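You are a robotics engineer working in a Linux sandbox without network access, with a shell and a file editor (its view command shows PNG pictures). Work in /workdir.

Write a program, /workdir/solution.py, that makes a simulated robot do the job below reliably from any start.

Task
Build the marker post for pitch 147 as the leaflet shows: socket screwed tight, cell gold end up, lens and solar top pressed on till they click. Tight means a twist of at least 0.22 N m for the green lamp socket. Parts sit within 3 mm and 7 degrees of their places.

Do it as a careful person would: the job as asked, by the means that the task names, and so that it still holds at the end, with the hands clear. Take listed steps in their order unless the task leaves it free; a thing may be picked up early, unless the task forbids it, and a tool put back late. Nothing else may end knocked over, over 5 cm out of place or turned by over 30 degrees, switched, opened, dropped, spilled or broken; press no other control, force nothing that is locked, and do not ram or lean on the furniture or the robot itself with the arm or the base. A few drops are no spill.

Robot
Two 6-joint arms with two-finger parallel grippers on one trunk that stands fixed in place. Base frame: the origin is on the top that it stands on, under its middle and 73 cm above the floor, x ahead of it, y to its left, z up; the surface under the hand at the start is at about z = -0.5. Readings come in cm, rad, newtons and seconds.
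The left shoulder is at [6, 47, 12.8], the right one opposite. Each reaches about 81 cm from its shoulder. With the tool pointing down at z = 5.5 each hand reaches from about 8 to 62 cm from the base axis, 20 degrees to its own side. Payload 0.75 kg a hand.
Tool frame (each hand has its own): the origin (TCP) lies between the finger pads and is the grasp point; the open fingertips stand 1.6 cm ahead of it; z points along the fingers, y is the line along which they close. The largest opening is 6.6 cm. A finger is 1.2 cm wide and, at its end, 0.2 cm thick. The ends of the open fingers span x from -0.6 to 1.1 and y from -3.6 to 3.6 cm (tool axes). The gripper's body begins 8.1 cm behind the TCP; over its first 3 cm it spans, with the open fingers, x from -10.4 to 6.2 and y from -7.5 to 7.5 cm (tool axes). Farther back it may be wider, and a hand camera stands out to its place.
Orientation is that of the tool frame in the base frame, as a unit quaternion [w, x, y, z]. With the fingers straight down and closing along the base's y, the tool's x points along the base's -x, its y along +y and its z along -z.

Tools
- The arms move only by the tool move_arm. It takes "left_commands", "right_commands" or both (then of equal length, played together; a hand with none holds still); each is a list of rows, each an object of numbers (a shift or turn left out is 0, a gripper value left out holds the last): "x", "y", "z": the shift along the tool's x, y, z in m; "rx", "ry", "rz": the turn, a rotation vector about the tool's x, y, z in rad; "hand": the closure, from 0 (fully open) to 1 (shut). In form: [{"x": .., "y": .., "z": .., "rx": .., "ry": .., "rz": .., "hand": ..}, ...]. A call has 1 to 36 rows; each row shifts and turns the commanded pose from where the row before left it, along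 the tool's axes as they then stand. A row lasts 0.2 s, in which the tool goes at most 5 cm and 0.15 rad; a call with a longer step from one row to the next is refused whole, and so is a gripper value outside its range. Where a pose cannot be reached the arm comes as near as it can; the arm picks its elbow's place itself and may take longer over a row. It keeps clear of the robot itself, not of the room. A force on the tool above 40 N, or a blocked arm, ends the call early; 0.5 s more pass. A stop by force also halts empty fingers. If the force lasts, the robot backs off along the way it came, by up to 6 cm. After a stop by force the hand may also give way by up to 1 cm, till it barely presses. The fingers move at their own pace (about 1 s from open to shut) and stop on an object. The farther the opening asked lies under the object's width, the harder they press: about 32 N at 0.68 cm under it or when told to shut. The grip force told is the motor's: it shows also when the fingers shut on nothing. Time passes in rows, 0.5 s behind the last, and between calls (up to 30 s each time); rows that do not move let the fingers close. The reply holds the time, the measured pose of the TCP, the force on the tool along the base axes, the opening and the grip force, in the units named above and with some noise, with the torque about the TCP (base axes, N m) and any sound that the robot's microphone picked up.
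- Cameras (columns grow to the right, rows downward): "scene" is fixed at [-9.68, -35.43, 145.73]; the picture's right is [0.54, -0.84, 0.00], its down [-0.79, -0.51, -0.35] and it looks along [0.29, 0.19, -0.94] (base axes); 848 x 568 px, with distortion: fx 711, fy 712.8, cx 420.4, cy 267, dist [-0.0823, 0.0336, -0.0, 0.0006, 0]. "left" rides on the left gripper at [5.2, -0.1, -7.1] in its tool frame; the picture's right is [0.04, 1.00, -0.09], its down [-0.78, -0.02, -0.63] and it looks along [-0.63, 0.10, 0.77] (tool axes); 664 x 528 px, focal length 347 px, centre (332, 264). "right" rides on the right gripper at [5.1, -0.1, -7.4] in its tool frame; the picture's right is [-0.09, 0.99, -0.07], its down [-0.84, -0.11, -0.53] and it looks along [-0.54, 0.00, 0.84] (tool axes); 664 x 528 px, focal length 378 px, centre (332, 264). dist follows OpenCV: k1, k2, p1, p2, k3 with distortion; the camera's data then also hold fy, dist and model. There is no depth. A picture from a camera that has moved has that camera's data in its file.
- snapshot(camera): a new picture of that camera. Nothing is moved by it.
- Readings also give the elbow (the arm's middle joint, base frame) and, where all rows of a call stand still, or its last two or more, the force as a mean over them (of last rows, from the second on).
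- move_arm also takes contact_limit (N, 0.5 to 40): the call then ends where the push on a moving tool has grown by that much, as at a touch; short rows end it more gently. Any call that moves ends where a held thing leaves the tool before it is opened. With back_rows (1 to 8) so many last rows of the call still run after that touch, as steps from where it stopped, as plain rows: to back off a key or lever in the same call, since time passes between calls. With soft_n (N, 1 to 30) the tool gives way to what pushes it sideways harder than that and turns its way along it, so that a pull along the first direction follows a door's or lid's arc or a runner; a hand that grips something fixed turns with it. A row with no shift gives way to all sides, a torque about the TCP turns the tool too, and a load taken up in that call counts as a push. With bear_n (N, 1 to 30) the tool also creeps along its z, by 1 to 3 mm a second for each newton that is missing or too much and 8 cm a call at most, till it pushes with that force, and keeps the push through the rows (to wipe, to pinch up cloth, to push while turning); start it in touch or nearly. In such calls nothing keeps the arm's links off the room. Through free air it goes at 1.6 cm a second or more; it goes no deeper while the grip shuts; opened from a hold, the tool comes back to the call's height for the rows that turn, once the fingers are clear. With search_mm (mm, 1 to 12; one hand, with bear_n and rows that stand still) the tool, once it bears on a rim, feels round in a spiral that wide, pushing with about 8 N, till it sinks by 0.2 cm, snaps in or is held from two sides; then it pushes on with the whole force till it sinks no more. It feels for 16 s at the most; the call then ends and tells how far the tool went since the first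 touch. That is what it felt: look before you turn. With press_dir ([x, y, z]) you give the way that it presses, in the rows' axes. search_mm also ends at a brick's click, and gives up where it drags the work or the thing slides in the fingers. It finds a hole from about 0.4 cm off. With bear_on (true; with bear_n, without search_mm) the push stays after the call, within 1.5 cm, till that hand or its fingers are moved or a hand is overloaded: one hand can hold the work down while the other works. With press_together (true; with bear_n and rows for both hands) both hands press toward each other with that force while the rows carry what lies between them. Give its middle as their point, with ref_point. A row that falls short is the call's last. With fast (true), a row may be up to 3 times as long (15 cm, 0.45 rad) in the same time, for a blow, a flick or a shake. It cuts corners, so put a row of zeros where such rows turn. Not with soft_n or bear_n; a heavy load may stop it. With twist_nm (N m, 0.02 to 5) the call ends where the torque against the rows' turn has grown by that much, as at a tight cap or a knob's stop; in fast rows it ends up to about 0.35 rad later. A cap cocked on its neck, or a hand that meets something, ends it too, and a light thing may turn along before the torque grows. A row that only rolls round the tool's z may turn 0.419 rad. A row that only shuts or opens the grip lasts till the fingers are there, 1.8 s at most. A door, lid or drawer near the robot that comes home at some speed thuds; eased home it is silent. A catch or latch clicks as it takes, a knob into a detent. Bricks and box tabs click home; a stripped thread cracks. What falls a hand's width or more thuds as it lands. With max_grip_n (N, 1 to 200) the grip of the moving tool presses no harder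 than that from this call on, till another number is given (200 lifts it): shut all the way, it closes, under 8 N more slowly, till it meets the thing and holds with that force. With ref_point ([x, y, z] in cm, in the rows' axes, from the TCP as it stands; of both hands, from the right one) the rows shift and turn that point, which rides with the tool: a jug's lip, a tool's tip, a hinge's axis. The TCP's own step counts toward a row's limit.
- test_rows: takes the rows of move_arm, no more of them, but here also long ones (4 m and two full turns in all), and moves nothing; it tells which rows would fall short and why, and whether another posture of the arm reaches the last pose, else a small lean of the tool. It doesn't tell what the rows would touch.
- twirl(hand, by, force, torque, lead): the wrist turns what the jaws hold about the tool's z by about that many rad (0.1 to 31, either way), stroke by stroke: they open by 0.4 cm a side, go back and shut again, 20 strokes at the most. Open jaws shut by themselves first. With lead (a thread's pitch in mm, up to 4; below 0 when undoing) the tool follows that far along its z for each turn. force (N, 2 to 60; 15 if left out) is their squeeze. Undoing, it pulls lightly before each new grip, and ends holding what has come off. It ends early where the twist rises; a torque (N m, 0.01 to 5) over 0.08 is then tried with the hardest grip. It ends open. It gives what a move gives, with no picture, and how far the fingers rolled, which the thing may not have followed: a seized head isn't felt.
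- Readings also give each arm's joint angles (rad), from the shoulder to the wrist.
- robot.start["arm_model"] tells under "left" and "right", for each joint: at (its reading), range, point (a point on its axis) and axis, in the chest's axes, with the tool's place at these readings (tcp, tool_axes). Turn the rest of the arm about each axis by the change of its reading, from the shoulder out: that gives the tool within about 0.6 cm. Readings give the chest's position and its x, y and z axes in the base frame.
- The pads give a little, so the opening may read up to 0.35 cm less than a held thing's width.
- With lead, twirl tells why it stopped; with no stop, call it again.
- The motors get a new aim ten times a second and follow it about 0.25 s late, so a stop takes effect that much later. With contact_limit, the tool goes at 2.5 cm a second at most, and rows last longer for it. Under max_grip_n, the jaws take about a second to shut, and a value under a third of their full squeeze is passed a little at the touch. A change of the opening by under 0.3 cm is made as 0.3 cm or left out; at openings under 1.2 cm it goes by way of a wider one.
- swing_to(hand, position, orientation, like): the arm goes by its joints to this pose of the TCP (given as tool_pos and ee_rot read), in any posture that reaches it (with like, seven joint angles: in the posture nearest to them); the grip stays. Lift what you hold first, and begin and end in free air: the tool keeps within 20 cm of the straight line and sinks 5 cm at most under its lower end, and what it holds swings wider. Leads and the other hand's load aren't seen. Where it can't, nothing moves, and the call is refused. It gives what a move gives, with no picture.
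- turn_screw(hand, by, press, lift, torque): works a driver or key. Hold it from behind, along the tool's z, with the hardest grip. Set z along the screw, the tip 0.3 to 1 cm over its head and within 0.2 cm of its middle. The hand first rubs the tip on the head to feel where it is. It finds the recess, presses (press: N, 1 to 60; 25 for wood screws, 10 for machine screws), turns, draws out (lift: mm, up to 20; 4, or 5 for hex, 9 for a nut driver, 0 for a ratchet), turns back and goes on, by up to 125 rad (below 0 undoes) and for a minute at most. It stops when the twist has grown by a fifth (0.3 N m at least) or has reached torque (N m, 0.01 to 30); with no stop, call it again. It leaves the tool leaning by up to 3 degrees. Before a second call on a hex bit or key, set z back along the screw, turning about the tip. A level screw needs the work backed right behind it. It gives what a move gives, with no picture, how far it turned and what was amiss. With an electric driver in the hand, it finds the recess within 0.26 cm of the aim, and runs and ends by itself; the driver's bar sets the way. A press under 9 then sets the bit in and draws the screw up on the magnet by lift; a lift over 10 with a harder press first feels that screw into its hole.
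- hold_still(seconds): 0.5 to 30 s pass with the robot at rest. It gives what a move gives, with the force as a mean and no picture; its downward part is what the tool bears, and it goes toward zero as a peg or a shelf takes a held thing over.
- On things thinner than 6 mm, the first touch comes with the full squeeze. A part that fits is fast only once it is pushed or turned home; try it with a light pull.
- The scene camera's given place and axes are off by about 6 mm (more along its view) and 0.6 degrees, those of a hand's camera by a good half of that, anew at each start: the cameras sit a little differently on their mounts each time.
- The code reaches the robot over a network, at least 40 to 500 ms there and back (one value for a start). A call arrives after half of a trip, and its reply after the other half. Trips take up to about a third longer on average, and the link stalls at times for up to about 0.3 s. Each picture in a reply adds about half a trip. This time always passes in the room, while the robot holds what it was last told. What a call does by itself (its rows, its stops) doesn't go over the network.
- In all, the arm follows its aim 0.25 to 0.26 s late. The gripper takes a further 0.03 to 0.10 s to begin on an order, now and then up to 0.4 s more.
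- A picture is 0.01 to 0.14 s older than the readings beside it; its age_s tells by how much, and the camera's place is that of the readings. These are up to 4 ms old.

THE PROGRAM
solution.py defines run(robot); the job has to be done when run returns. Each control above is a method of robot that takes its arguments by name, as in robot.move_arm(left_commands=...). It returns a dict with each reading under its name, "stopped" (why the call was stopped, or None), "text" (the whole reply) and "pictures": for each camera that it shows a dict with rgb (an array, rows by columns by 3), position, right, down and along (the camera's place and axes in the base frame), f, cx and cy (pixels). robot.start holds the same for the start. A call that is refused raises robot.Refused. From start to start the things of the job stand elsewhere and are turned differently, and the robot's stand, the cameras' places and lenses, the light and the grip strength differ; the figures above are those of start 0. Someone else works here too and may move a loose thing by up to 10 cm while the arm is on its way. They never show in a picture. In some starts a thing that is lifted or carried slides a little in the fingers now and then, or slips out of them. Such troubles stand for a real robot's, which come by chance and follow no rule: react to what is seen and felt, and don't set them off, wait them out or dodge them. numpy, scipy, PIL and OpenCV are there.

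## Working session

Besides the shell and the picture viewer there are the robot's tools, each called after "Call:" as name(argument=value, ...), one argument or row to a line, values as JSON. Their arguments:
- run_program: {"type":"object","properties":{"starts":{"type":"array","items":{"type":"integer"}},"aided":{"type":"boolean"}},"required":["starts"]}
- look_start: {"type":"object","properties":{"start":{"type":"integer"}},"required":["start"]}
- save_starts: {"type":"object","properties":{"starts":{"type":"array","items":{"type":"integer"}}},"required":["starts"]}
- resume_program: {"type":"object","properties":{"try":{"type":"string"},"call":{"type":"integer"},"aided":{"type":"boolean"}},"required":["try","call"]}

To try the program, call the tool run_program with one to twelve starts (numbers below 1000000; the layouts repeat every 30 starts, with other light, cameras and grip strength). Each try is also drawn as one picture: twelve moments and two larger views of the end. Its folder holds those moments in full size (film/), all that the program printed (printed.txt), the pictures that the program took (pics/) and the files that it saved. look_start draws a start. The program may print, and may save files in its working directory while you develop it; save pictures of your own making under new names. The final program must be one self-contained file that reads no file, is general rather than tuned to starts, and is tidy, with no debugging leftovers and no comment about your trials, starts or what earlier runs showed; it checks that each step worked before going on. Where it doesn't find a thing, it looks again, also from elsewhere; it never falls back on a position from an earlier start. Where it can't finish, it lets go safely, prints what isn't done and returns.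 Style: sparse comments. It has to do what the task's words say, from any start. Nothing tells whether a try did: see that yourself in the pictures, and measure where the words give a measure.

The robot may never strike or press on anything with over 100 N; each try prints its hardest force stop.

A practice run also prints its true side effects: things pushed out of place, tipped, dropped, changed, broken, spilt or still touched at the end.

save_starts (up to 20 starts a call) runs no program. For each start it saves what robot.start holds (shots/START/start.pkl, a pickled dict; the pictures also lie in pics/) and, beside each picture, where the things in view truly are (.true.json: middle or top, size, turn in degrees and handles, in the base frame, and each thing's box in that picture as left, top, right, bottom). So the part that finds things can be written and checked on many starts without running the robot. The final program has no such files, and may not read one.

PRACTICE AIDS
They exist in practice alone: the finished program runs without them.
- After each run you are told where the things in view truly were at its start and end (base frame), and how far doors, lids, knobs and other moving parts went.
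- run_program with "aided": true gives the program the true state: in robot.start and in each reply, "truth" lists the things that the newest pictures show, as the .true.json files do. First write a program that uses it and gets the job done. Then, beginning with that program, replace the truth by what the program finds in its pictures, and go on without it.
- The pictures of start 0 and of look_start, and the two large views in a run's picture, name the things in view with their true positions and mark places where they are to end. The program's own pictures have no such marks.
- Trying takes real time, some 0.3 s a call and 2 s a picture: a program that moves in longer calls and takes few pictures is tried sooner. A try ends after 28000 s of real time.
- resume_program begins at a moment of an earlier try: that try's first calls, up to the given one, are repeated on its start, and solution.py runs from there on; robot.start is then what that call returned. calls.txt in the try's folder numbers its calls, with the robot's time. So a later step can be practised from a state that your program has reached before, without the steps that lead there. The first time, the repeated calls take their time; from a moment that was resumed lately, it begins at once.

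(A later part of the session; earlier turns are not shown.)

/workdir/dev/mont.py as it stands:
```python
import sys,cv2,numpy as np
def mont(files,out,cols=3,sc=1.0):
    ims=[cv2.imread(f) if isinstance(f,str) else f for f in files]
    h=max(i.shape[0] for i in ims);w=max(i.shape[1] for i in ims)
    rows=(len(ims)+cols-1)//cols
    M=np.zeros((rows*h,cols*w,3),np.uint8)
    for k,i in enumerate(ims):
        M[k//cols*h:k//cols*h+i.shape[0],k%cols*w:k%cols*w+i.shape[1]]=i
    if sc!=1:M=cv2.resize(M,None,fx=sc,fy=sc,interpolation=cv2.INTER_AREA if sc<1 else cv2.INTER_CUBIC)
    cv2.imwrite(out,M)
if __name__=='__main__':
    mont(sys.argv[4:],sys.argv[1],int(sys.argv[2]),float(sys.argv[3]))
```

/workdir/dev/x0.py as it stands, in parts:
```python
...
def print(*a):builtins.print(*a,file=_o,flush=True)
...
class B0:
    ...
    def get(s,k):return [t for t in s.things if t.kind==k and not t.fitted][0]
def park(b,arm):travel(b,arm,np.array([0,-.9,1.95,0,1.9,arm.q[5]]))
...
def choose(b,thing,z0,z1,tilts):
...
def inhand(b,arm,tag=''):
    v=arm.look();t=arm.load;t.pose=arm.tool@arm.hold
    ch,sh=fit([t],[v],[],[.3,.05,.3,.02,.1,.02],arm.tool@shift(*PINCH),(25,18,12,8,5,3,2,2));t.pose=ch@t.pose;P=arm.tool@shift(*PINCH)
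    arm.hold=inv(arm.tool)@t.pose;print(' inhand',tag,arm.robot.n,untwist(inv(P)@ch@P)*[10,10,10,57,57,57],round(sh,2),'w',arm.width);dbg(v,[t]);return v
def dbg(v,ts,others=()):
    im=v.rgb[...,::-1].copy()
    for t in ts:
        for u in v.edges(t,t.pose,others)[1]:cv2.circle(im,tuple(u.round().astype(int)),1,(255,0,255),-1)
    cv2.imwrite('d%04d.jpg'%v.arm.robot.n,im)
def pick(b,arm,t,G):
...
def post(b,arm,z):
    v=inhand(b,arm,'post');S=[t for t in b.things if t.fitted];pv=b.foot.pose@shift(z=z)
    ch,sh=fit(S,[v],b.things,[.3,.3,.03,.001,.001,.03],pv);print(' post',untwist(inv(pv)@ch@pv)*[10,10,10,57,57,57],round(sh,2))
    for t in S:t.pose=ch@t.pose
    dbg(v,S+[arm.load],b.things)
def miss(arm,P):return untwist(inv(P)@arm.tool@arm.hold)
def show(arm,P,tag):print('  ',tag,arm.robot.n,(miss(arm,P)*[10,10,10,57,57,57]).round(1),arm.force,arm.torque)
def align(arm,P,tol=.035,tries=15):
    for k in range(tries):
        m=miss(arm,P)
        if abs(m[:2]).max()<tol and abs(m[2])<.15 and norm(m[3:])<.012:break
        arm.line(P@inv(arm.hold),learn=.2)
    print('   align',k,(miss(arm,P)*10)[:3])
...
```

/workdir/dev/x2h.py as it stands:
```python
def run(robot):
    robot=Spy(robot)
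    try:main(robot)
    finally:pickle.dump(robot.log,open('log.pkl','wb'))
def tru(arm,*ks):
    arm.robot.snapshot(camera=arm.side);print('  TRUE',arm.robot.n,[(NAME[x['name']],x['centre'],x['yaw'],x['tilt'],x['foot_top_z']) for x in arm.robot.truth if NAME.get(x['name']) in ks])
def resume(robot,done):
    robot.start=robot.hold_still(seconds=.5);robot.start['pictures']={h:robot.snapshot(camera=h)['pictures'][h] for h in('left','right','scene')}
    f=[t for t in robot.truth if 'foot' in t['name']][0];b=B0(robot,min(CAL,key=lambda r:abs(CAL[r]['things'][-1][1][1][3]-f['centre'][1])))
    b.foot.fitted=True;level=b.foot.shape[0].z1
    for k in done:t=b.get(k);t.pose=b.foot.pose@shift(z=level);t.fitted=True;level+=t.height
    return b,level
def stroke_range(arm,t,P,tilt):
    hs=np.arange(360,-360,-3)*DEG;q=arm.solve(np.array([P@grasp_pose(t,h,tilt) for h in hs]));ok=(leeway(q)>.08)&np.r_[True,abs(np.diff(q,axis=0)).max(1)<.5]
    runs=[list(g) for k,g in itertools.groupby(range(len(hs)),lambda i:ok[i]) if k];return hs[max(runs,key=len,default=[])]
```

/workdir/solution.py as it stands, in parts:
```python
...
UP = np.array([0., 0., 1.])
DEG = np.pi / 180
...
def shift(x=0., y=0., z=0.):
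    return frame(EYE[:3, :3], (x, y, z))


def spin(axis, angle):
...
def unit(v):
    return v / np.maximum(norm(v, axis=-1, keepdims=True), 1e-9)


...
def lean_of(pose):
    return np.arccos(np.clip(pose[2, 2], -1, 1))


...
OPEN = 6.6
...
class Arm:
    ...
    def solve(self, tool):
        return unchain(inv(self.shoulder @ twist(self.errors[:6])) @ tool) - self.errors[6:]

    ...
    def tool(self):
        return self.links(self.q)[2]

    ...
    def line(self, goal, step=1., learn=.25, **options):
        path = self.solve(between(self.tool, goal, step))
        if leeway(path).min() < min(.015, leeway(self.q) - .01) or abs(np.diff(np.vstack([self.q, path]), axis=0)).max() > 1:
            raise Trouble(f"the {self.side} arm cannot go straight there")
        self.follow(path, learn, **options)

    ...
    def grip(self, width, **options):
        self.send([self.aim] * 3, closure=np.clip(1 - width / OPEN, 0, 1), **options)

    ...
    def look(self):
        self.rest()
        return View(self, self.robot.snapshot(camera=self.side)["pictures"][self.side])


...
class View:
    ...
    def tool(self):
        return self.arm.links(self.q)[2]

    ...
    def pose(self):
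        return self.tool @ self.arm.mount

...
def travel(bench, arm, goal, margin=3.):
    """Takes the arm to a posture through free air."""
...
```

```bash
cd /workdir/runs/013_start5; tail -62 out.txt | cut -c1-140 | awk 'NR<22 || NR>22'
```

```text
    85 171 [ 0.9 -0.6 -0.2 -0.3 -0.3 -0. ] [-4.2  8.5 -0.3] [ 0.12 -0.09  0.1 ]
    86 165 [ 0.7 -0.5 -0.5 -0.2 -0.1  0. ] [-6.1  7.8 -0.7] [ 0.16 -0.12  0.06]
    87 159 [ 0.7 -0.4 -0.4 -0.4 -0.2  0.1] [-6.7 10.   0.1] [ 0.15 -0.03  0.06]
    88 153 [ 0.8 -0.4 -0.4 -0.5 -0.2  0.2] [-6.7 10.2 -0.5] [-0.11  0.01  0.06]
    89 147 [ 0.8 -0.4 -0.3 -0.5 -0.2  0.4] [-6.   8.4 -0.1] [ 0.13 -0.04  0.09]
  TRUE 90 [('socket', [33.8, -4.3, 22.8], 29.0, 0, [21.3, 24.4]), ('foot', [33.8, -4.3, 10.9], -84.0, 0, [-0.7, 22.6])]
stroke 3 96 4.83
    97 255 [ 0.5  0.   1.1  0.2 -0.6  0.8] [  4.8 -13.2   1.8] [-0.18 -0.08  0.06]
    98 249 [ 0.6  0.   1.1  0.2 -0.8  0.5] [  4.5 -12.1   1.6] [-0.1   0.03  0.06]
    99 243 [ 0.6  0.2  0.9  0.1 -0.8  0.7] [  3.8 -10.6   1.8] [-0.07  0.1   0.04]
    100 237 [ 0.8  0.1  1.2 -0.1 -0.7  0.6] [ 3.7 -9.6  2.1] [-0.08 -0.02  0.07]
    101 231 [ 0.7 -0.   1.  -0.1 -0.7  0.3] [ 4.4 -9.8  2.8] [0.08 0.09 0.07]
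    102 225 [ 0.8 -0.1  1.  -0.2 -0.8  0.3] [ 4.7 -9.5  2.2] [-0.02  0.    0.06]
    103 219 [ 0.8 -0.1  1.1 -0.3 -0.8  0.2] [ 4.7 -9.4  2.5] [0.07 0.05 0.06]
    104 213 [ 0.8 -0.2  1.2 -0.4 -0.8  0.7] [ 3.5 -9.   3.9] [-0.01  0.15  0.03]
    105 207 [ 0.8 -0.1  0.9 -0.4 -0.7  0.8] [ 3.4 -7.1  2.6] [-0.12  0.04  0.05]
    106 201 [ 0.7 -0.1  1.  -0.5 -0.7  0.4] [-0.5  2.5 -0.4] [-0.2   0.04  0.04]
    107 195 [ 0.6 -0.2  0.9 -0.5 -0.5  0.4] [-5.9 10.5  0.9] [ 0.01 -0.02  0.04]
    108 189 [ 0.8 -0.3  1.  -0.7 -0.3  0.1] [-5.   7.5 -0.9] [ 0.01 -0.02  0.04]
    109 183 [ 1.  -0.4  0.6 -0.6 -0.5  0.7] [-4.1  7.7  0.7] [ 0.07 -0.02  0.05]
    110 177 [ 1.  -0.4  0.9 -0.8 -0.5  0.7] [-5.6  7.6  0.5] [-0.11  0.09  0.07]
    112 165 [ 0.7 -0.7  0.9 -0.8 -0.3  0.7] [-6.2  8.4  1.6] [-0.07  0.09  0.08]
    113 159 [ 0.9 -0.6  0.9 -1.  -0.5  1. ] [-5.2  7.5 -0.4] [-0.1   0.15  0.08]
    114 153 [ 0.9 -0.4  0.8 -0.9 -0.3  0.6] [-6.4  9.5 -0.2] [-0.02  0.13  0.06]
    115 147 [ 0.9 -0.5  0.7 -1.  -0.2  0.5] [-7.4 10.7  1.3] [-0.04  0.11  0.06]
  TRUE 116 [('socket', [33.8, -4.3, 22.8], -85.0, 0, [21.3, 24.3]), ('foot', [33.8, -4.3, 10.9], -84.0, 0, [-0.7, 22.6])]
stroke 4 123 4.8
    124 255 [ 0.2  0.   1.1  0.2 -0.1 -0.2] [  4.5 -11.3   2. ] [0.11 0.1  0.03]
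    125 249 [ 0.5 -0.   1.   0.4 -0.3 -0.4] [  3.8 -11.4   3.7] [ 0.29 -0.01  0.11]
    126 243 [ 0.3 -0.3  1.2  0.2 -0.1 -0.4] [  4.2 -10.7   2.2] [0.23 0.01 0.09]
    127 237 [ 0.4 -0.2  1.2  0.4 -0.3 -0.1] [ 4.4 -9.7  1.9] [0.18 0.   0.1 ]
    128 231 [ 0.4 -0.2  1.   0.2 -0.4  0. ] [ 3.1 -9.5  2.2] [ 0.13 -0.17  0.13]
    129 225 [ 0.3 -0.3  1.   0.2 -0.2 -0.4] [ 4.  -9.3  2.7] [ 0.21 -0.06  0.17]
    130 219 [ 0.4 -0.1  0.9  0.1 -0.3 -0.3] [ 1.6 -7.2  2.9] [ 0.3  -0.15  0.22]
  TRUE 131 [('socket', [33.8, -4.3, 22.8], -129.0, 0, [21.2, 24.3]), ('foot', [33.8, -4.3, 10.9], -84.0, 0, [-0.7, 22.6])]
    132 213 [ 0.5 -0.3  0.7  0.1 -0.2 -0. ] [ 2.1 -6.6  3.1] [ 0.23 -0.26  0.31]
  TRUE 133 [('socket', [33.8, -4.3, 22.8], -134.0, 0, [21.2, 24.3]), ('foot', [33.8, -4.3, 10.9], -84.0, 0, [-0.7, 22.6])]
    134 207 [-0.  -0.7  1.1 -0.2 -0.5  0.3] [ 1.9 -5.2  3.1] [ 0.17 -0.11  0.27]
  TRUE 135 [('socket', [33.8, -4.3, 22.8], -138.0, 0, [21.2, 24.3]), ('foot', [33.8, -4.3, 10.9], -84.0, 0, [-0.7, 22.6])]
    136 201 [ 0.  -0.5  1.  -0.9 -0.3  1. ] [-3.4  6.7 -0.4] [ 0.15 -0.21  0.48]
  TRUE 137 [('socket', [33.8, -4.3, 22.8], -141.0, 0, [21.2, 24.3]), ('foot', [33.8, -4.3, 10.9], -84.0, 0, [-0.7, 22.6])]
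    138 195 [ 0.7 -0.6  0.9 -1.4 -0.6  1.4] [-6.1  8.4  1. ] [ 0.02 -0.17  0.59]
  TRUE 139 [('socket', [33.8, -4.3, 22.8], -144.0, 0, [21.2, 24.3]), ('foot', [33.8, -4.3, 10.9], -84.0, 0, [-0.7, 22.6])]
    140 189 [ 1.5 -0.5  0.5 -2.  -0.6  1.9] [-7.2  9.6  0.2] [-0.01 -0.18  0.67]
  TRUE 141 [('socket', [33.8, -4.3, 22.8], -147.0, 0, [21.2, 24.3]), ('foot', [33.8, -4.3, 10.9], -84.0, 0, [-0.7, 22.6])]
    142 183 [ 2.7 -0.5  0.3 -2.8 -0.8  3. ] [-4.   4.  -0.2] [-0.02 -0.13  0.79]
  TRUE 143 [('socket', [33.8, -4.3, 22.8], -149.0, 0, [21.2, 24.3]), ('foot', [33.8, -4.3, 10.9], -84.0, 0, [-0.7, 22.6])]
    144 177 [ 3.  -1.2 -0.1 -3.1 -0.2  3.3] [-3.6  3.3 -0.5] [0.1  0.04 0.8 ]
  TRUE 145 [('socket', [33.8, -4.3, 22.8], -150.0, 0, [21.2, 24.3]), ('foot', [33.8, -4.3, 10.9], -84.0, 0, [-0.7, 22.6])]
    146 171 [ 3.2 -1.2 -0.5 -2.2 -0.3  2.3] [-4.3  3.4  0.5] [ 0.05 -0.12  0.74]
  TRUE 147 [('socket', [33.8, -4.3, 22.8], -151.0, 0, [21.2, 24.3]), ('foot', [33.8, -4.3, 10.9], -84.0, 0, [-0.7, 22.6])]
    148 165 [ 3.8 -1.5 -0.9 -2.  -0.2  1.8] [-4.4  2.2 -0.1] [ 0.02 -0.21  0.65]
  TRUE 149 [('socket', [33.8, -4.3, 22.8], -151.0, 0, [21.2, 24.3]), ('foot', [33.8, -4.3, 10.9], -84.0, 0, [-0.7, 22.6])]
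    150 159 [ 4.3 -2.3 -0.9 -2.1 -0.2  2.3] [-2.1 -1.   0.3] [-0.05  0.04  0.61]
  TRUE 151 [('socket', [33.8, -4.3, 22.8], -151.0, 0, [21.2, 24.3]), ('foot', [33.8, -4.3, 10.9], -84.0, 0, [-0.7, 22.6])]
    152 153 [ 5.2 -3.2 -1.2 -2.8  0.3  3.3] [-0.2 -3.8  0. ] [0.05 0.25 0.63]
  TRUE 153 [('socket', [33.8, -4.3, 22.8], -151.0, 0, [21.2, 24.3]), ('foot', [33.8, -4.3, 10.9], -84.0, 0, [-0.7, 22.6])]
    154 147 [ 4.7 -3.6 -1.8 -2.6  0.9  3.1] [-4.8  1.3  0.8] [ 0.   -0.09  0.91]
  TRUE 155 [('socket', [33.8, -4.3, 22.8], -151.0, 0, [21.2, 24.3]), ('foot', [33.8, -4.3, 10.9], -84.0, 0, [-0.7, 22.6])]
  TRUE 156 [('socket', [33.8, -4.3, 22.8], -151.0, 0, [21.2, 24.3]), ('foot', [33.8, -4.3, 10.9], -84.0, 0, [-0.7, 22.6])]
  TRUE 158 [('socket', [33.8, -4.3, 22.8], -152.0, 0, [21.2, 24.3]), ('foot', [33.8, -4.3, 10.9], -84.0, 0, [-0.7, 22.6])]
```

```bash
cd /workdir; cat > dev/x4.py <<'E'
def main(robot):
    b,level=resume(robot,('plinth','band','green','blue','red','band','tent','cover'));S=b.get('socket');z0=21.9;S.pose=b.foot.pose@shift(z=z0);S.fitted=True;k=b.scale
    for kind,entry,seat in(('cell',z0+3*k,z0+1.7*k),('ring',z0+6.6*k,z0+3*k),('lens',z0+7*k,z0+2.2*k),('top',z0+7.4*k,z0+6.7*k)):
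        t=b.get(kind)
        while True:
            s,arm,G,turn,tilt=choose(b,t,seat,entry-1,[-35,-40,-45,-30,-25]);print(kind,arm.side,s,tilt)
            if pick(b,arm,t,G):break
        P=lambda z:b.foot.pose@shift(z=z)@spin(Z,turn);T=lambda z:P(z)@inv(arm.hold)
        travel(b,arm,arm.solve(T(entry+3.5)));arm.line(T(entry+1.5));post(b,arm,z0+2);print('  est',t.middle,lean_of(t.pose)/DEG,b.foot.middle);tru(arm,kind,'foot')
        align(arm,P(entry+.4),.07,8);off=np.zeros(3)
        zs=list(np.arange(entry-.2,seat-.3,-.4))+([] if kind in('cell','ring') else list(seat-.4*np.arange(1,20)))
        for z in zs:
            arm.line(P(z)@shift(*off)@inv(arm.hold),.2,learn=0);show(arm,P(seat),'push %.1f'%(z-seat));m=miss(arm,P(z));off[:2]-=.6*m[:2]
            if z<seat and kind in('lens','top'):tru(arm,kind,'foot')
            if 'click' in arm.reply['text'] or arm.force[2]>30:break
        inhand(b,arm);tru(arm,kind,'foot');arm.line(arm.tool,.5,learn=0)
        arm.grip(min(OPEN,2*t.radius+2));arm.load=None;t.pose=P(seat);t.fitted=True;tru(arm,kind,'foot');fw=unit(arm.tool[:3,2]*[1,1,0]);arm.line(shift(*-5*fw+2*UP)@arm.tool);arm.grip(OPEN);dbg(arm.look(),[x for x in b.things if x.fitted],b.things)
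    park(b,arm)
E
sed -i 's/\[.3,.05,.3,.02,.1,.02\]/([.3,.05,.3,.02,.1,.02] if t.square else [.3,.05,.3,.003,.1,.003])/' dev/x0.py
cat src/[a-d]_*.py dev/xcal.py dev/x0.py dev/x2h.py dev/x4.py > solution.py; tail -1 runs/013_start5/calls.txt
```

```text
832 1343.2 s move_arm
```

Call:
resume_program(
  try="013_start5",
  call=832,
  aided=true,
)

```text
start 5: the program crashed; ended at 1624 s after 163 calls; force stops 1, the hardest at 40 N; side effects: post lens is still touched; picture: runs/014_start5/film.png
truly, at the start (base frame, cm): black post plinth middle [32.7, -21.3, 0.2], turned -62.0 degrees; yellow reflector band middle [18.4, -10.6, -0.1], turned 100.0 degrees; green number block middle [43.3, 18.4, 1.0], turned 57.0 degrees; blue number block middle [33.0, 19.4, 1.0], turned 177.0 degrees; red number block middle [58.2, -9.5, 1.0], turned -30.0 degrees; yellow reflector band middle [11.8, 8.7, -0.1], turned 95.0 degrees; white tent block middle [35.9, -36.8, 1.0], turned 23.0 degrees; grey cover plate middle [20.3, 41.2, -0.2], turned 131.0 degrees; purple lamp cell middle [27.7, -39.4, 1.8], turned 79.0 degrees; white light ring middle [48.5, -42.4, 0.1], turned 135.0 degrees; green lamp socket middle [46.8, 0.0, 0.9], turned 125.0 degrees; clear lamp lens middle [18.1, 21.0, 1.9], turned 134.0 degrees; black solar top middle [28.2, 36.8, 0.2], turned 83.0 degrees; marker post foot middle [33.8, -4.2, 10.9], turned -84.0 degrees; leaflet middle [61.2, 26.2, 12.8], turned -83.0 degrees
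truly, at the end (base frame, cm): black post plinth middle [33.9, -4.4, 3.8], turned -174.0 degrees; yellow reflector band middle [33.9, -4.4, 5.3], turned -174.0 degrees; green number block middle [33.8, -4.4, 7.6], turned 95.0 degrees; blue number block middle [33.8, -4.4, 10.8], turned -84.0 degrees; red number block middle [33.8, -4.4, 14.1], turned 5.0 degrees; yellow reflector band middle [33.8, -4.4, 16.3], turned -175.0 degrees; white tent block middle [33.8, -4.4, 18.6], turned 5.0 degrees; grey cover plate middle [33.8, -4.4, 20.7], turned -85.0 degrees; purple lamp cell middle [33.8, -4.4, 25.4], turned -128.0 degrees; white light ring middle [33.8, -4.3, 25.1], turned -113.0 degrees; green lamp socket middle [33.8, -4.4, 22.8], turned -151.0 degrees; clear lamp lens middle [33.8, -4.4, 26.1], turned 128.0 degrees; black solar top middle [28.2, 36.8, 0.2], turned 83.0 degrees; marker post foot middle [33.8, -4.4, 10.9], turned -84.0 degrees
Traceback (most recent call last):
  File "solution.py", line 770, in run
    try:main(robot)
        ~~~~^^^^^^^
  File "solution.py", line 795, in main
    arm.line(P(z)@shift(*off)@inv(arm.hold),.2,learn=0);show(arm,P(seat),'push %.1f'%(z-seat));m=miss(arm,P(z));off[:2]-=.6*m[:2]
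    ~~~~~~~~^^^^^^^^^^^^^^^^^^^^^^^^^^^^^^^^^^^^^^^^^^^
  File "solution.py", line 300, in line
    self.follow(path, learn, **options)
    ~~~~~~~~~~~^^^^^^^^^^^^^^^^^^^^^^^^
  File "solution.py", line 288, in follow
    self.send(path + SAG * weight + (PLAY + self.friction * abs(weight)) * sense, **options)
    ~~~~~~~~~^^^^^^^^^^^^^^^^^^^^^^^^^^^^^^^^^^^^^^^^^^^^^^^^^^^^^^^^^^^^^^^^^^^^^^^^^^^^^^^
  File "solution.py", line 280, in send
    raise Trouble(f"the {self.side} arm stopped: {reply['stopped'] or 'out of reach'}")
<run_path>.Trouble: the right arm stopped: stopped in row 30 (right hand): the force on the tool passed its limit at 40 N (the readings are from after the stop); the commanded pose is now the measured one
```

```bash
cd /workdir/runs/014_start5; cut -c1-135 out.txt;  python3 ../../dev/mont.py /tmp/m.png 4 0.7 d*.jpg
```

```text
cell right 0.24875004769697548 -35
 look [-0.77  0.34  0.03] 0.61
 look [ 0.17  0.39 -0.05] 0.53
 settle True 2 [-0.1 -1.7 -1.6]
 grip 1.71 1.7826094866442896 32.7 [-0.45 -0.24 -0.34]
 inhand lift 24 [-3.06  0.33  6.03  0.01  3.37 -0.  ] 0.32 w 1.71
 inhand post 29 [ 2.16 -0.28 -4.14 -0.06 -2.64  0.05] 0.48 w 1.71
 post [ 0.75 -0.4  -0.08  0.    0.   -0.14] 0.42
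  est [33.64 -4.61 28.22] 2.459225228286934 [33.76 -4.33 10.88]
  TRUE 30 [('cell', [33.6, -4.7, 28.3], -129.0, 3, [25.8, 30.9]), ('foot', [33.8, -4.3, 10.9], -84.0, 0, [-0.7, 22.6])]
   align 7 [-0.65  0.12 -0.58]
   push 1.1 38 [-0.3  0.5 11.1  0.1  0.1 -0.1] [2.5 5.2 4.3] [-0.07  0.01  0.02]
   push 0.7 39 [ 0.2  0.2  6.1  0.1 -0.  -0.1] [2.8 4.9 2.9] [ 0.01 -0.01  0.04]
   push 0.3 40 [ 0.2 -0.1  0.9  0.1 -0.   0.1] [3.1 3.3 2.1] [-0.06  0.02  0.02]
   push -0.1 41 [-0.1 -0.2 -1.6  0.1  0.3  0. ] [1.9 1.1 4.4] [-0.13  0.06  0.02]
 inhand  43 [ 0.78 -0.08 -1.13 -0.01 -8.57  0.01] 0.45 w 1.71
  TRUE 44 [('cell', [33.7, -4.4, 25.4], -129.0, 2, [22.9, 28.0]), ('foot', [33.8, -4.3, 10.9], -84.0, 0, [-0.7, 22.6])]
  TRUE 47 [('cell', [33.8, -4.3, 25.4], -129.0, 0, [22.9, 27.9]), ('foot', [33.8, -4.3, 10.9], -84.0, 0, [-0.7, 22.6])]
ring right 0.24869144446678298 -35
 look [-1.09  0.52 -0.05] 0.48
 look [ 0.36 -0.51 -0.21] 0.29
 settle True 3 [-1.8 -0.3  1. ]
 grip 2.94 3.1195666016275068 32.8 [ 0.67 -0.31  0.18]
 inhand lift 69 [ 1.12 -0.75 -1.95 -0.01  0.41  0.  ] 0.37 w 2.88
 inhand post 74 [ 0.16  0.45  4.5   0.01  0.84 -0.  ] 0.37 w 2.88
 post [-0.15  0.19 -0.04  0.    0.01  0.24] 0.39
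  est [33.92 -4.16 29.64] 0.928725166688044 [33.78 -4.31 10.88]
  TRUE 75 [('ring', [33.9, -4.1, 29.8], -115.0, 2, [28.9, 30.6]), ('foot', [33.8, -4.3, 10.9], -84.0, 0, [-0.7, 22.6])]
   align 1 [-0.23 -0.05 -1.23]
   push 3.4 77 [-0.3  0.  33.   0.1 -0.1  0. ] [2.7 3.3 1.4] [-0.09  0.04 -0.03]
   push 3.0 78 [ 0.1 -0.3 29.1  0.1 -0.  -0.1] [2.7 4.9 1.3] [-0.03  0.04 -0.02]
   push 2.6 79 [-0.4 -0.7 22.   0.1 -0.1  0.1] [2.4 4.3 1.8] [-0.1   0.06 -0.01]
   push 2.2 80 [ 1.  -0.4 20.9  0.1 -0.   0.1] [2.9 3.9 2. ] [-0.07  0.04  0.  ]
   push 1.8 81 [-0.  -0.5 19.4  0.1  0.3  0.2] [-0.7  1.1  2. ] [-0.1   0.03 -0.03]
   push 1.4 82 [-0.2 -0.5 14.3  0.1  0.3  0.2] [1.1 1.7 1.8] [-0.08  0.08 -0.04]
   push 1.0 83 [ 0.4 -0.4  7.5  0.1 -0.2  0.3] [1.6 3.  0. ] [-0.08  0.04 -0.02]
   push 0.6 84 [ 0.3 -0.5  6.8  0.1 -0.2  0.3] [0.9 2.1 1.4] [-0.11  0.03 -0.02]
   push 0.2 85 [-0.2 -0.1  2.   0.2 -0.   0.3] [1.2 2.  1. ] [-0.09  0.03 -0.04]
   push -0.2 86 [-0.3 -0.2  0.6  0.1  0.2  0.4] [0.5 2.9 5.4] [-0.12  0.11  0.  ]
 inhand  88 [  0.6    0.26  -4.04   0.01 -10.41  -0.  ] 0.26 w 2.88
  TRUE 89 [('ring', [33.8, -4.2, 25.2], -114.0, 3, [24.3, 26.1]), ('foot', [33.8, -4.3, 10.9], -84.0, 0, [-0.7, 22.6])]
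  TRUE 92 [('ring', [33.8, -4.2, 25.1], -113.0, 0, [24.3, 25.9]), ('foot', [33.8, -4.3, 10.9], -84.0, 0, [-0.7, 22.6])]
lens right 0.20969952419774246 -45
 look [ 0.09  0.38 -0.01] 0.49
 look [-0.19 -0.11  0.09] 0.3
 settle True 3 [-0.1  3.6 -2.2]
 grip 4.8 4.952818403233282 33.1 [-0.21  0.24 -0.55]
 inhand lift 114 [-0.39 -0.31 -1.78  0.03  0.77 -0.03] 0.58 w 4.8
 inhand post 118 [ 0.    0.91  0.    0.03  0.03 -0.03] 0.59 w 4.8
 post [ 0.37 -0.97 -0.24 -0.    0.   -0.  ] 0.42
  est [33.68 -4.25 32.27] 0.2933577334669613 [33.69 -4.36 10.85]
  TRUE 119 [('lens', [33.8, -4.2, 32.3], 127.0, 1, [29.7, 34.9]), ('foot', [33.8, -4.3, 10.9], -84.0, 0, [-0.7, 22.6])]
   align 3 [-0.19 -0.26 -0.48]
   push 4.7 123 [ 0.6 -0.7 43.7  0.1  0.   0.3] [2.  4.1 0.9] [-0.08  0.09 -0.05]
   push 4.3 124 [-0.3  1.4 42.4  0.1  0.   0.3] [2.6 4.3 1.9] [-0.07  0.05  0.  ]
   push 3.9 125 [-1.5  0.3 38.7  0.1  0.  -0.1] [0.2 0.3 1.7] [-0.03  0.09  0.  ]
   push 3.5 126 [-1.4 -0.5 35.8 -0.2 -0.1 -0.1] [0.8 0.6 1.3] [-0.03  0.08 -0.02]
   push 3.1 127 [-0.5 -0.7 32.4 -0.2 -0.1 -0.1] [ 0.  -0.6  1.3] [-0.07  0.1  -0.02]
   push 2.7 128 [-0.   0.6 27.5  0.1  0.1 -0.1] [0.4 1.  1.3] [-0.04  0.07  0.02]
   push 2.3 129 [ 0.5 -0.2 23.9 -0.2 -0.   0. ] [1.  0.6 2. ] [-0.06  0.07 -0.02]
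   push 1.9 130 [ 0.6 -0.  19.7 -0.  -0.  -0.1] [0.9 0.8 1.3] [-0.09  0.04  0.  ]
   push 1.5 131 [ 0.5  0.6 14.7  0.1  0.1  0.1] [1.6 2.5 1.2] [-0.08  0.07 -0.01]
   push 1.1 132 [ 0.8 -0.  12.5 -0.1 -0.   0.2] [0.1 1.3 2. ] [-0.12  0.07  0.01]
   push 0.7 133 [-0.1  0.8  5.1  0.2  0.1  0.3] [1.3 2.  0.9] [-0.07  0.02  0.02]
   push 0.3 134 [ 0.3  0.2  2.4 -0.1 -0.   0.3] [-0.3  0.   1.8] [-0.13  0.11  0.01]
   push -0.1 135 [ 0.5 -0.8  1.9 -0.5 -0.1  0.1] [-2.8 -2.7  6.7] [-0.23  0.22  0.02]
  TRUE 136 [('lens', [33.8, -4.2, 26.2], 127.0, 0, [23.6, 28.8]), ('foot', [33.8, -4.3, 10.9], -84.0, 0, [-0.7, 22.6])]
   push -0.4 137 [ 0.4 -0.9  1.7 -0.9 -0.4  0.3] [-1.   0.   8.3] [-0.17  0.17 -0.01]
  TRUE 138 [('lens', [33.8, -4.2, 26.2], 127.0, 1, [23.6, 28.8]), ('foot', [33.8, -4.3, 10.9], -84.0, 0, [-0.7, 22.6])]
   push -0.8 139 [ 0.4 -1.   1.7 -1.4 -0.6  0.1] [-1.1 -1.3 10.3] [-0.18  0.18 -0.01]
  TRUE 140 [('lens', [33.8, -4.2, 26.2], 127.0, 1, [23.5, 28.8]), ('foot', [33.8, -4.3, 10.9], -84.0, 0, [-0.7, 22.6])]
   push -1.2 141 [ 0.6 -1.5  1.6 -1.8 -0.8  0.3] [-0.7 -1.7 10.6] [-0.02  0.01 -0.01]
  TRUE 142 [('lens', [33.8, -4.2, 26.2], 128.0, 0, [23.6, 28.8]), ('foot', [33.8, -4.3, 10.9], -84.0, 0, [-0.7, 22.6])]
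   push -1.6 143 [ 0.5 -1.3  1.7 -2.4 -1.   0.3] [-0.9  0.  12.1] [ 0.12 -0.03  0.02]
  TRUE 144 [('lens', [33.8, -4.3, 26.2], 128.0, 1, [23.5, 28.8]), ('foot', [33.8, -4.3, 10.9], -84.0, 0, [-0.7, 22.6])]
   push -2.0 145 [ 0.5 -1.4  1.6 -2.9 -1.1  0.2] [-0.4  0.9 13.2] [0.03 0.04 0.01]
  TRUE 146 [('lens', [33.8, -4.3, 26.2], 128.0, 1, [23.5, 28.8]), ('foot', [33.8, -4.3, 10.9], -84.0, 0, [-0.7, 22.6])]
   push -2.4 147 [ 0.5 -1.8  1.2 -3.4 -1.4 -0.3] [-1.1 -0.2 14.4] [-0.03  0.06  0.  ]
  TRUE 148 [('lens', [33.8, -4.3, 26.1], 127.0, 2, [23.5, 28.8]), ('foot', [33.8, -4.3, 10.9], -84.0, 0, [-0.7, 22.6])]
   >> 149 move_arm heard: snap
   push -2.8 149 [ 0.9 -2.3  0.7 -3.9 -1.7  0. ] [ 4.1  5.7 16.8] [-0.01  0.05  0.  ]
  TRUE 150 [('lens', [33.8, -4.3, 26.1], 128.0, 0, [23.5, 28.7]), ('foot', [33.8, -4.3, 10.9], -84.0, 0, [-0.7, 22.6])]
   push -3.2 151 [ 1.  -2.7  0.7 -4.6 -2.1 -0.2] [ 4.2  4.7 16.8] [0.2  0.09 0.08]
  TRUE 152 [('lens', [33.8, -4.3, 26.1], 128.0, 0, [23.5, 28.7]), ('foot', [33.8, -4.3, 10.9], -84.0, 0, [-0.7, 22.6])]
   push -3.6 153 [ 1.1 -3.1  0.7 -5.2 -2.3 -0.3] [ 8.  10.5 20.1] [0.3  0.19 0.22]
  TRUE 154 [('lens', [33.8, -4.3, 26.1], 128.0, 0, [23.5, 28.7]), ('foot', [33.8, -4.3, 10.9], -84.0, 0, [-0.7, 22.6])]
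   push -4.0 155 [ 1.4 -3.   0.6 -5.9 -2.7 -0.1] [ 8.9 12.7 22.7] [ 0.49 -0.17 -0.01]
  TRUE 156 [('lens', [33.8, -4.3, 26.1], 128.0, 0, [23.5, 28.7]), ('foot', [33.8, -4.3, 10.9], -84.0, 0, [-0.7, 22.6])]
   push -4.4 157 [ 1.2 -3.   0.6 -6.4 -2.8 -0.2] [ 9.3 13.8 26.4] [ 0.17 -0.29 -0.38]
  TRUE 158 [('lens', [33.8, -4.3, 26.1], 128.0, 0, [23.5, 28.7]), ('foot', [33.8, -4.3, 10.9], -84.0, 0, [-0.7, 22.6])]
   push -4.8 159 [ 1.4 -3.2  0.6 -7.1 -3.1 -0.2] [ 9.9 14.4 26.5] [ 0.29 -0.16  0.02]
  TRUE 160 [('lens', [33.8, -4.3, 26.1], 128.0, 0, [23.5, 28.7]), ('foot', [33.8, -4.3, 10.9], -84.0, 0, [-0.7, 22.6])]
   push -5.2 161 [ 1.2 -3.2  0.7 -7.7 -3.3 -0.3] [12.4 18.3 29.2] [ 0.18 -0.19 -0.28]
  TRUE 162 [('lens', [33.8, -4.3, 26.1], 128.0, 0, [23.5, 28.7]), ('foot', [33.8, -4.3, 10.9], -84.0, 0, [-0.7, 22.6])]
   >> 163 move_arm stops so far: 1, the hardest at 40 N
   >> 163 move_arm stopped in row 30 (right hand): the force on the tool passed its limit at 40 N (the readings are from after the stop
```

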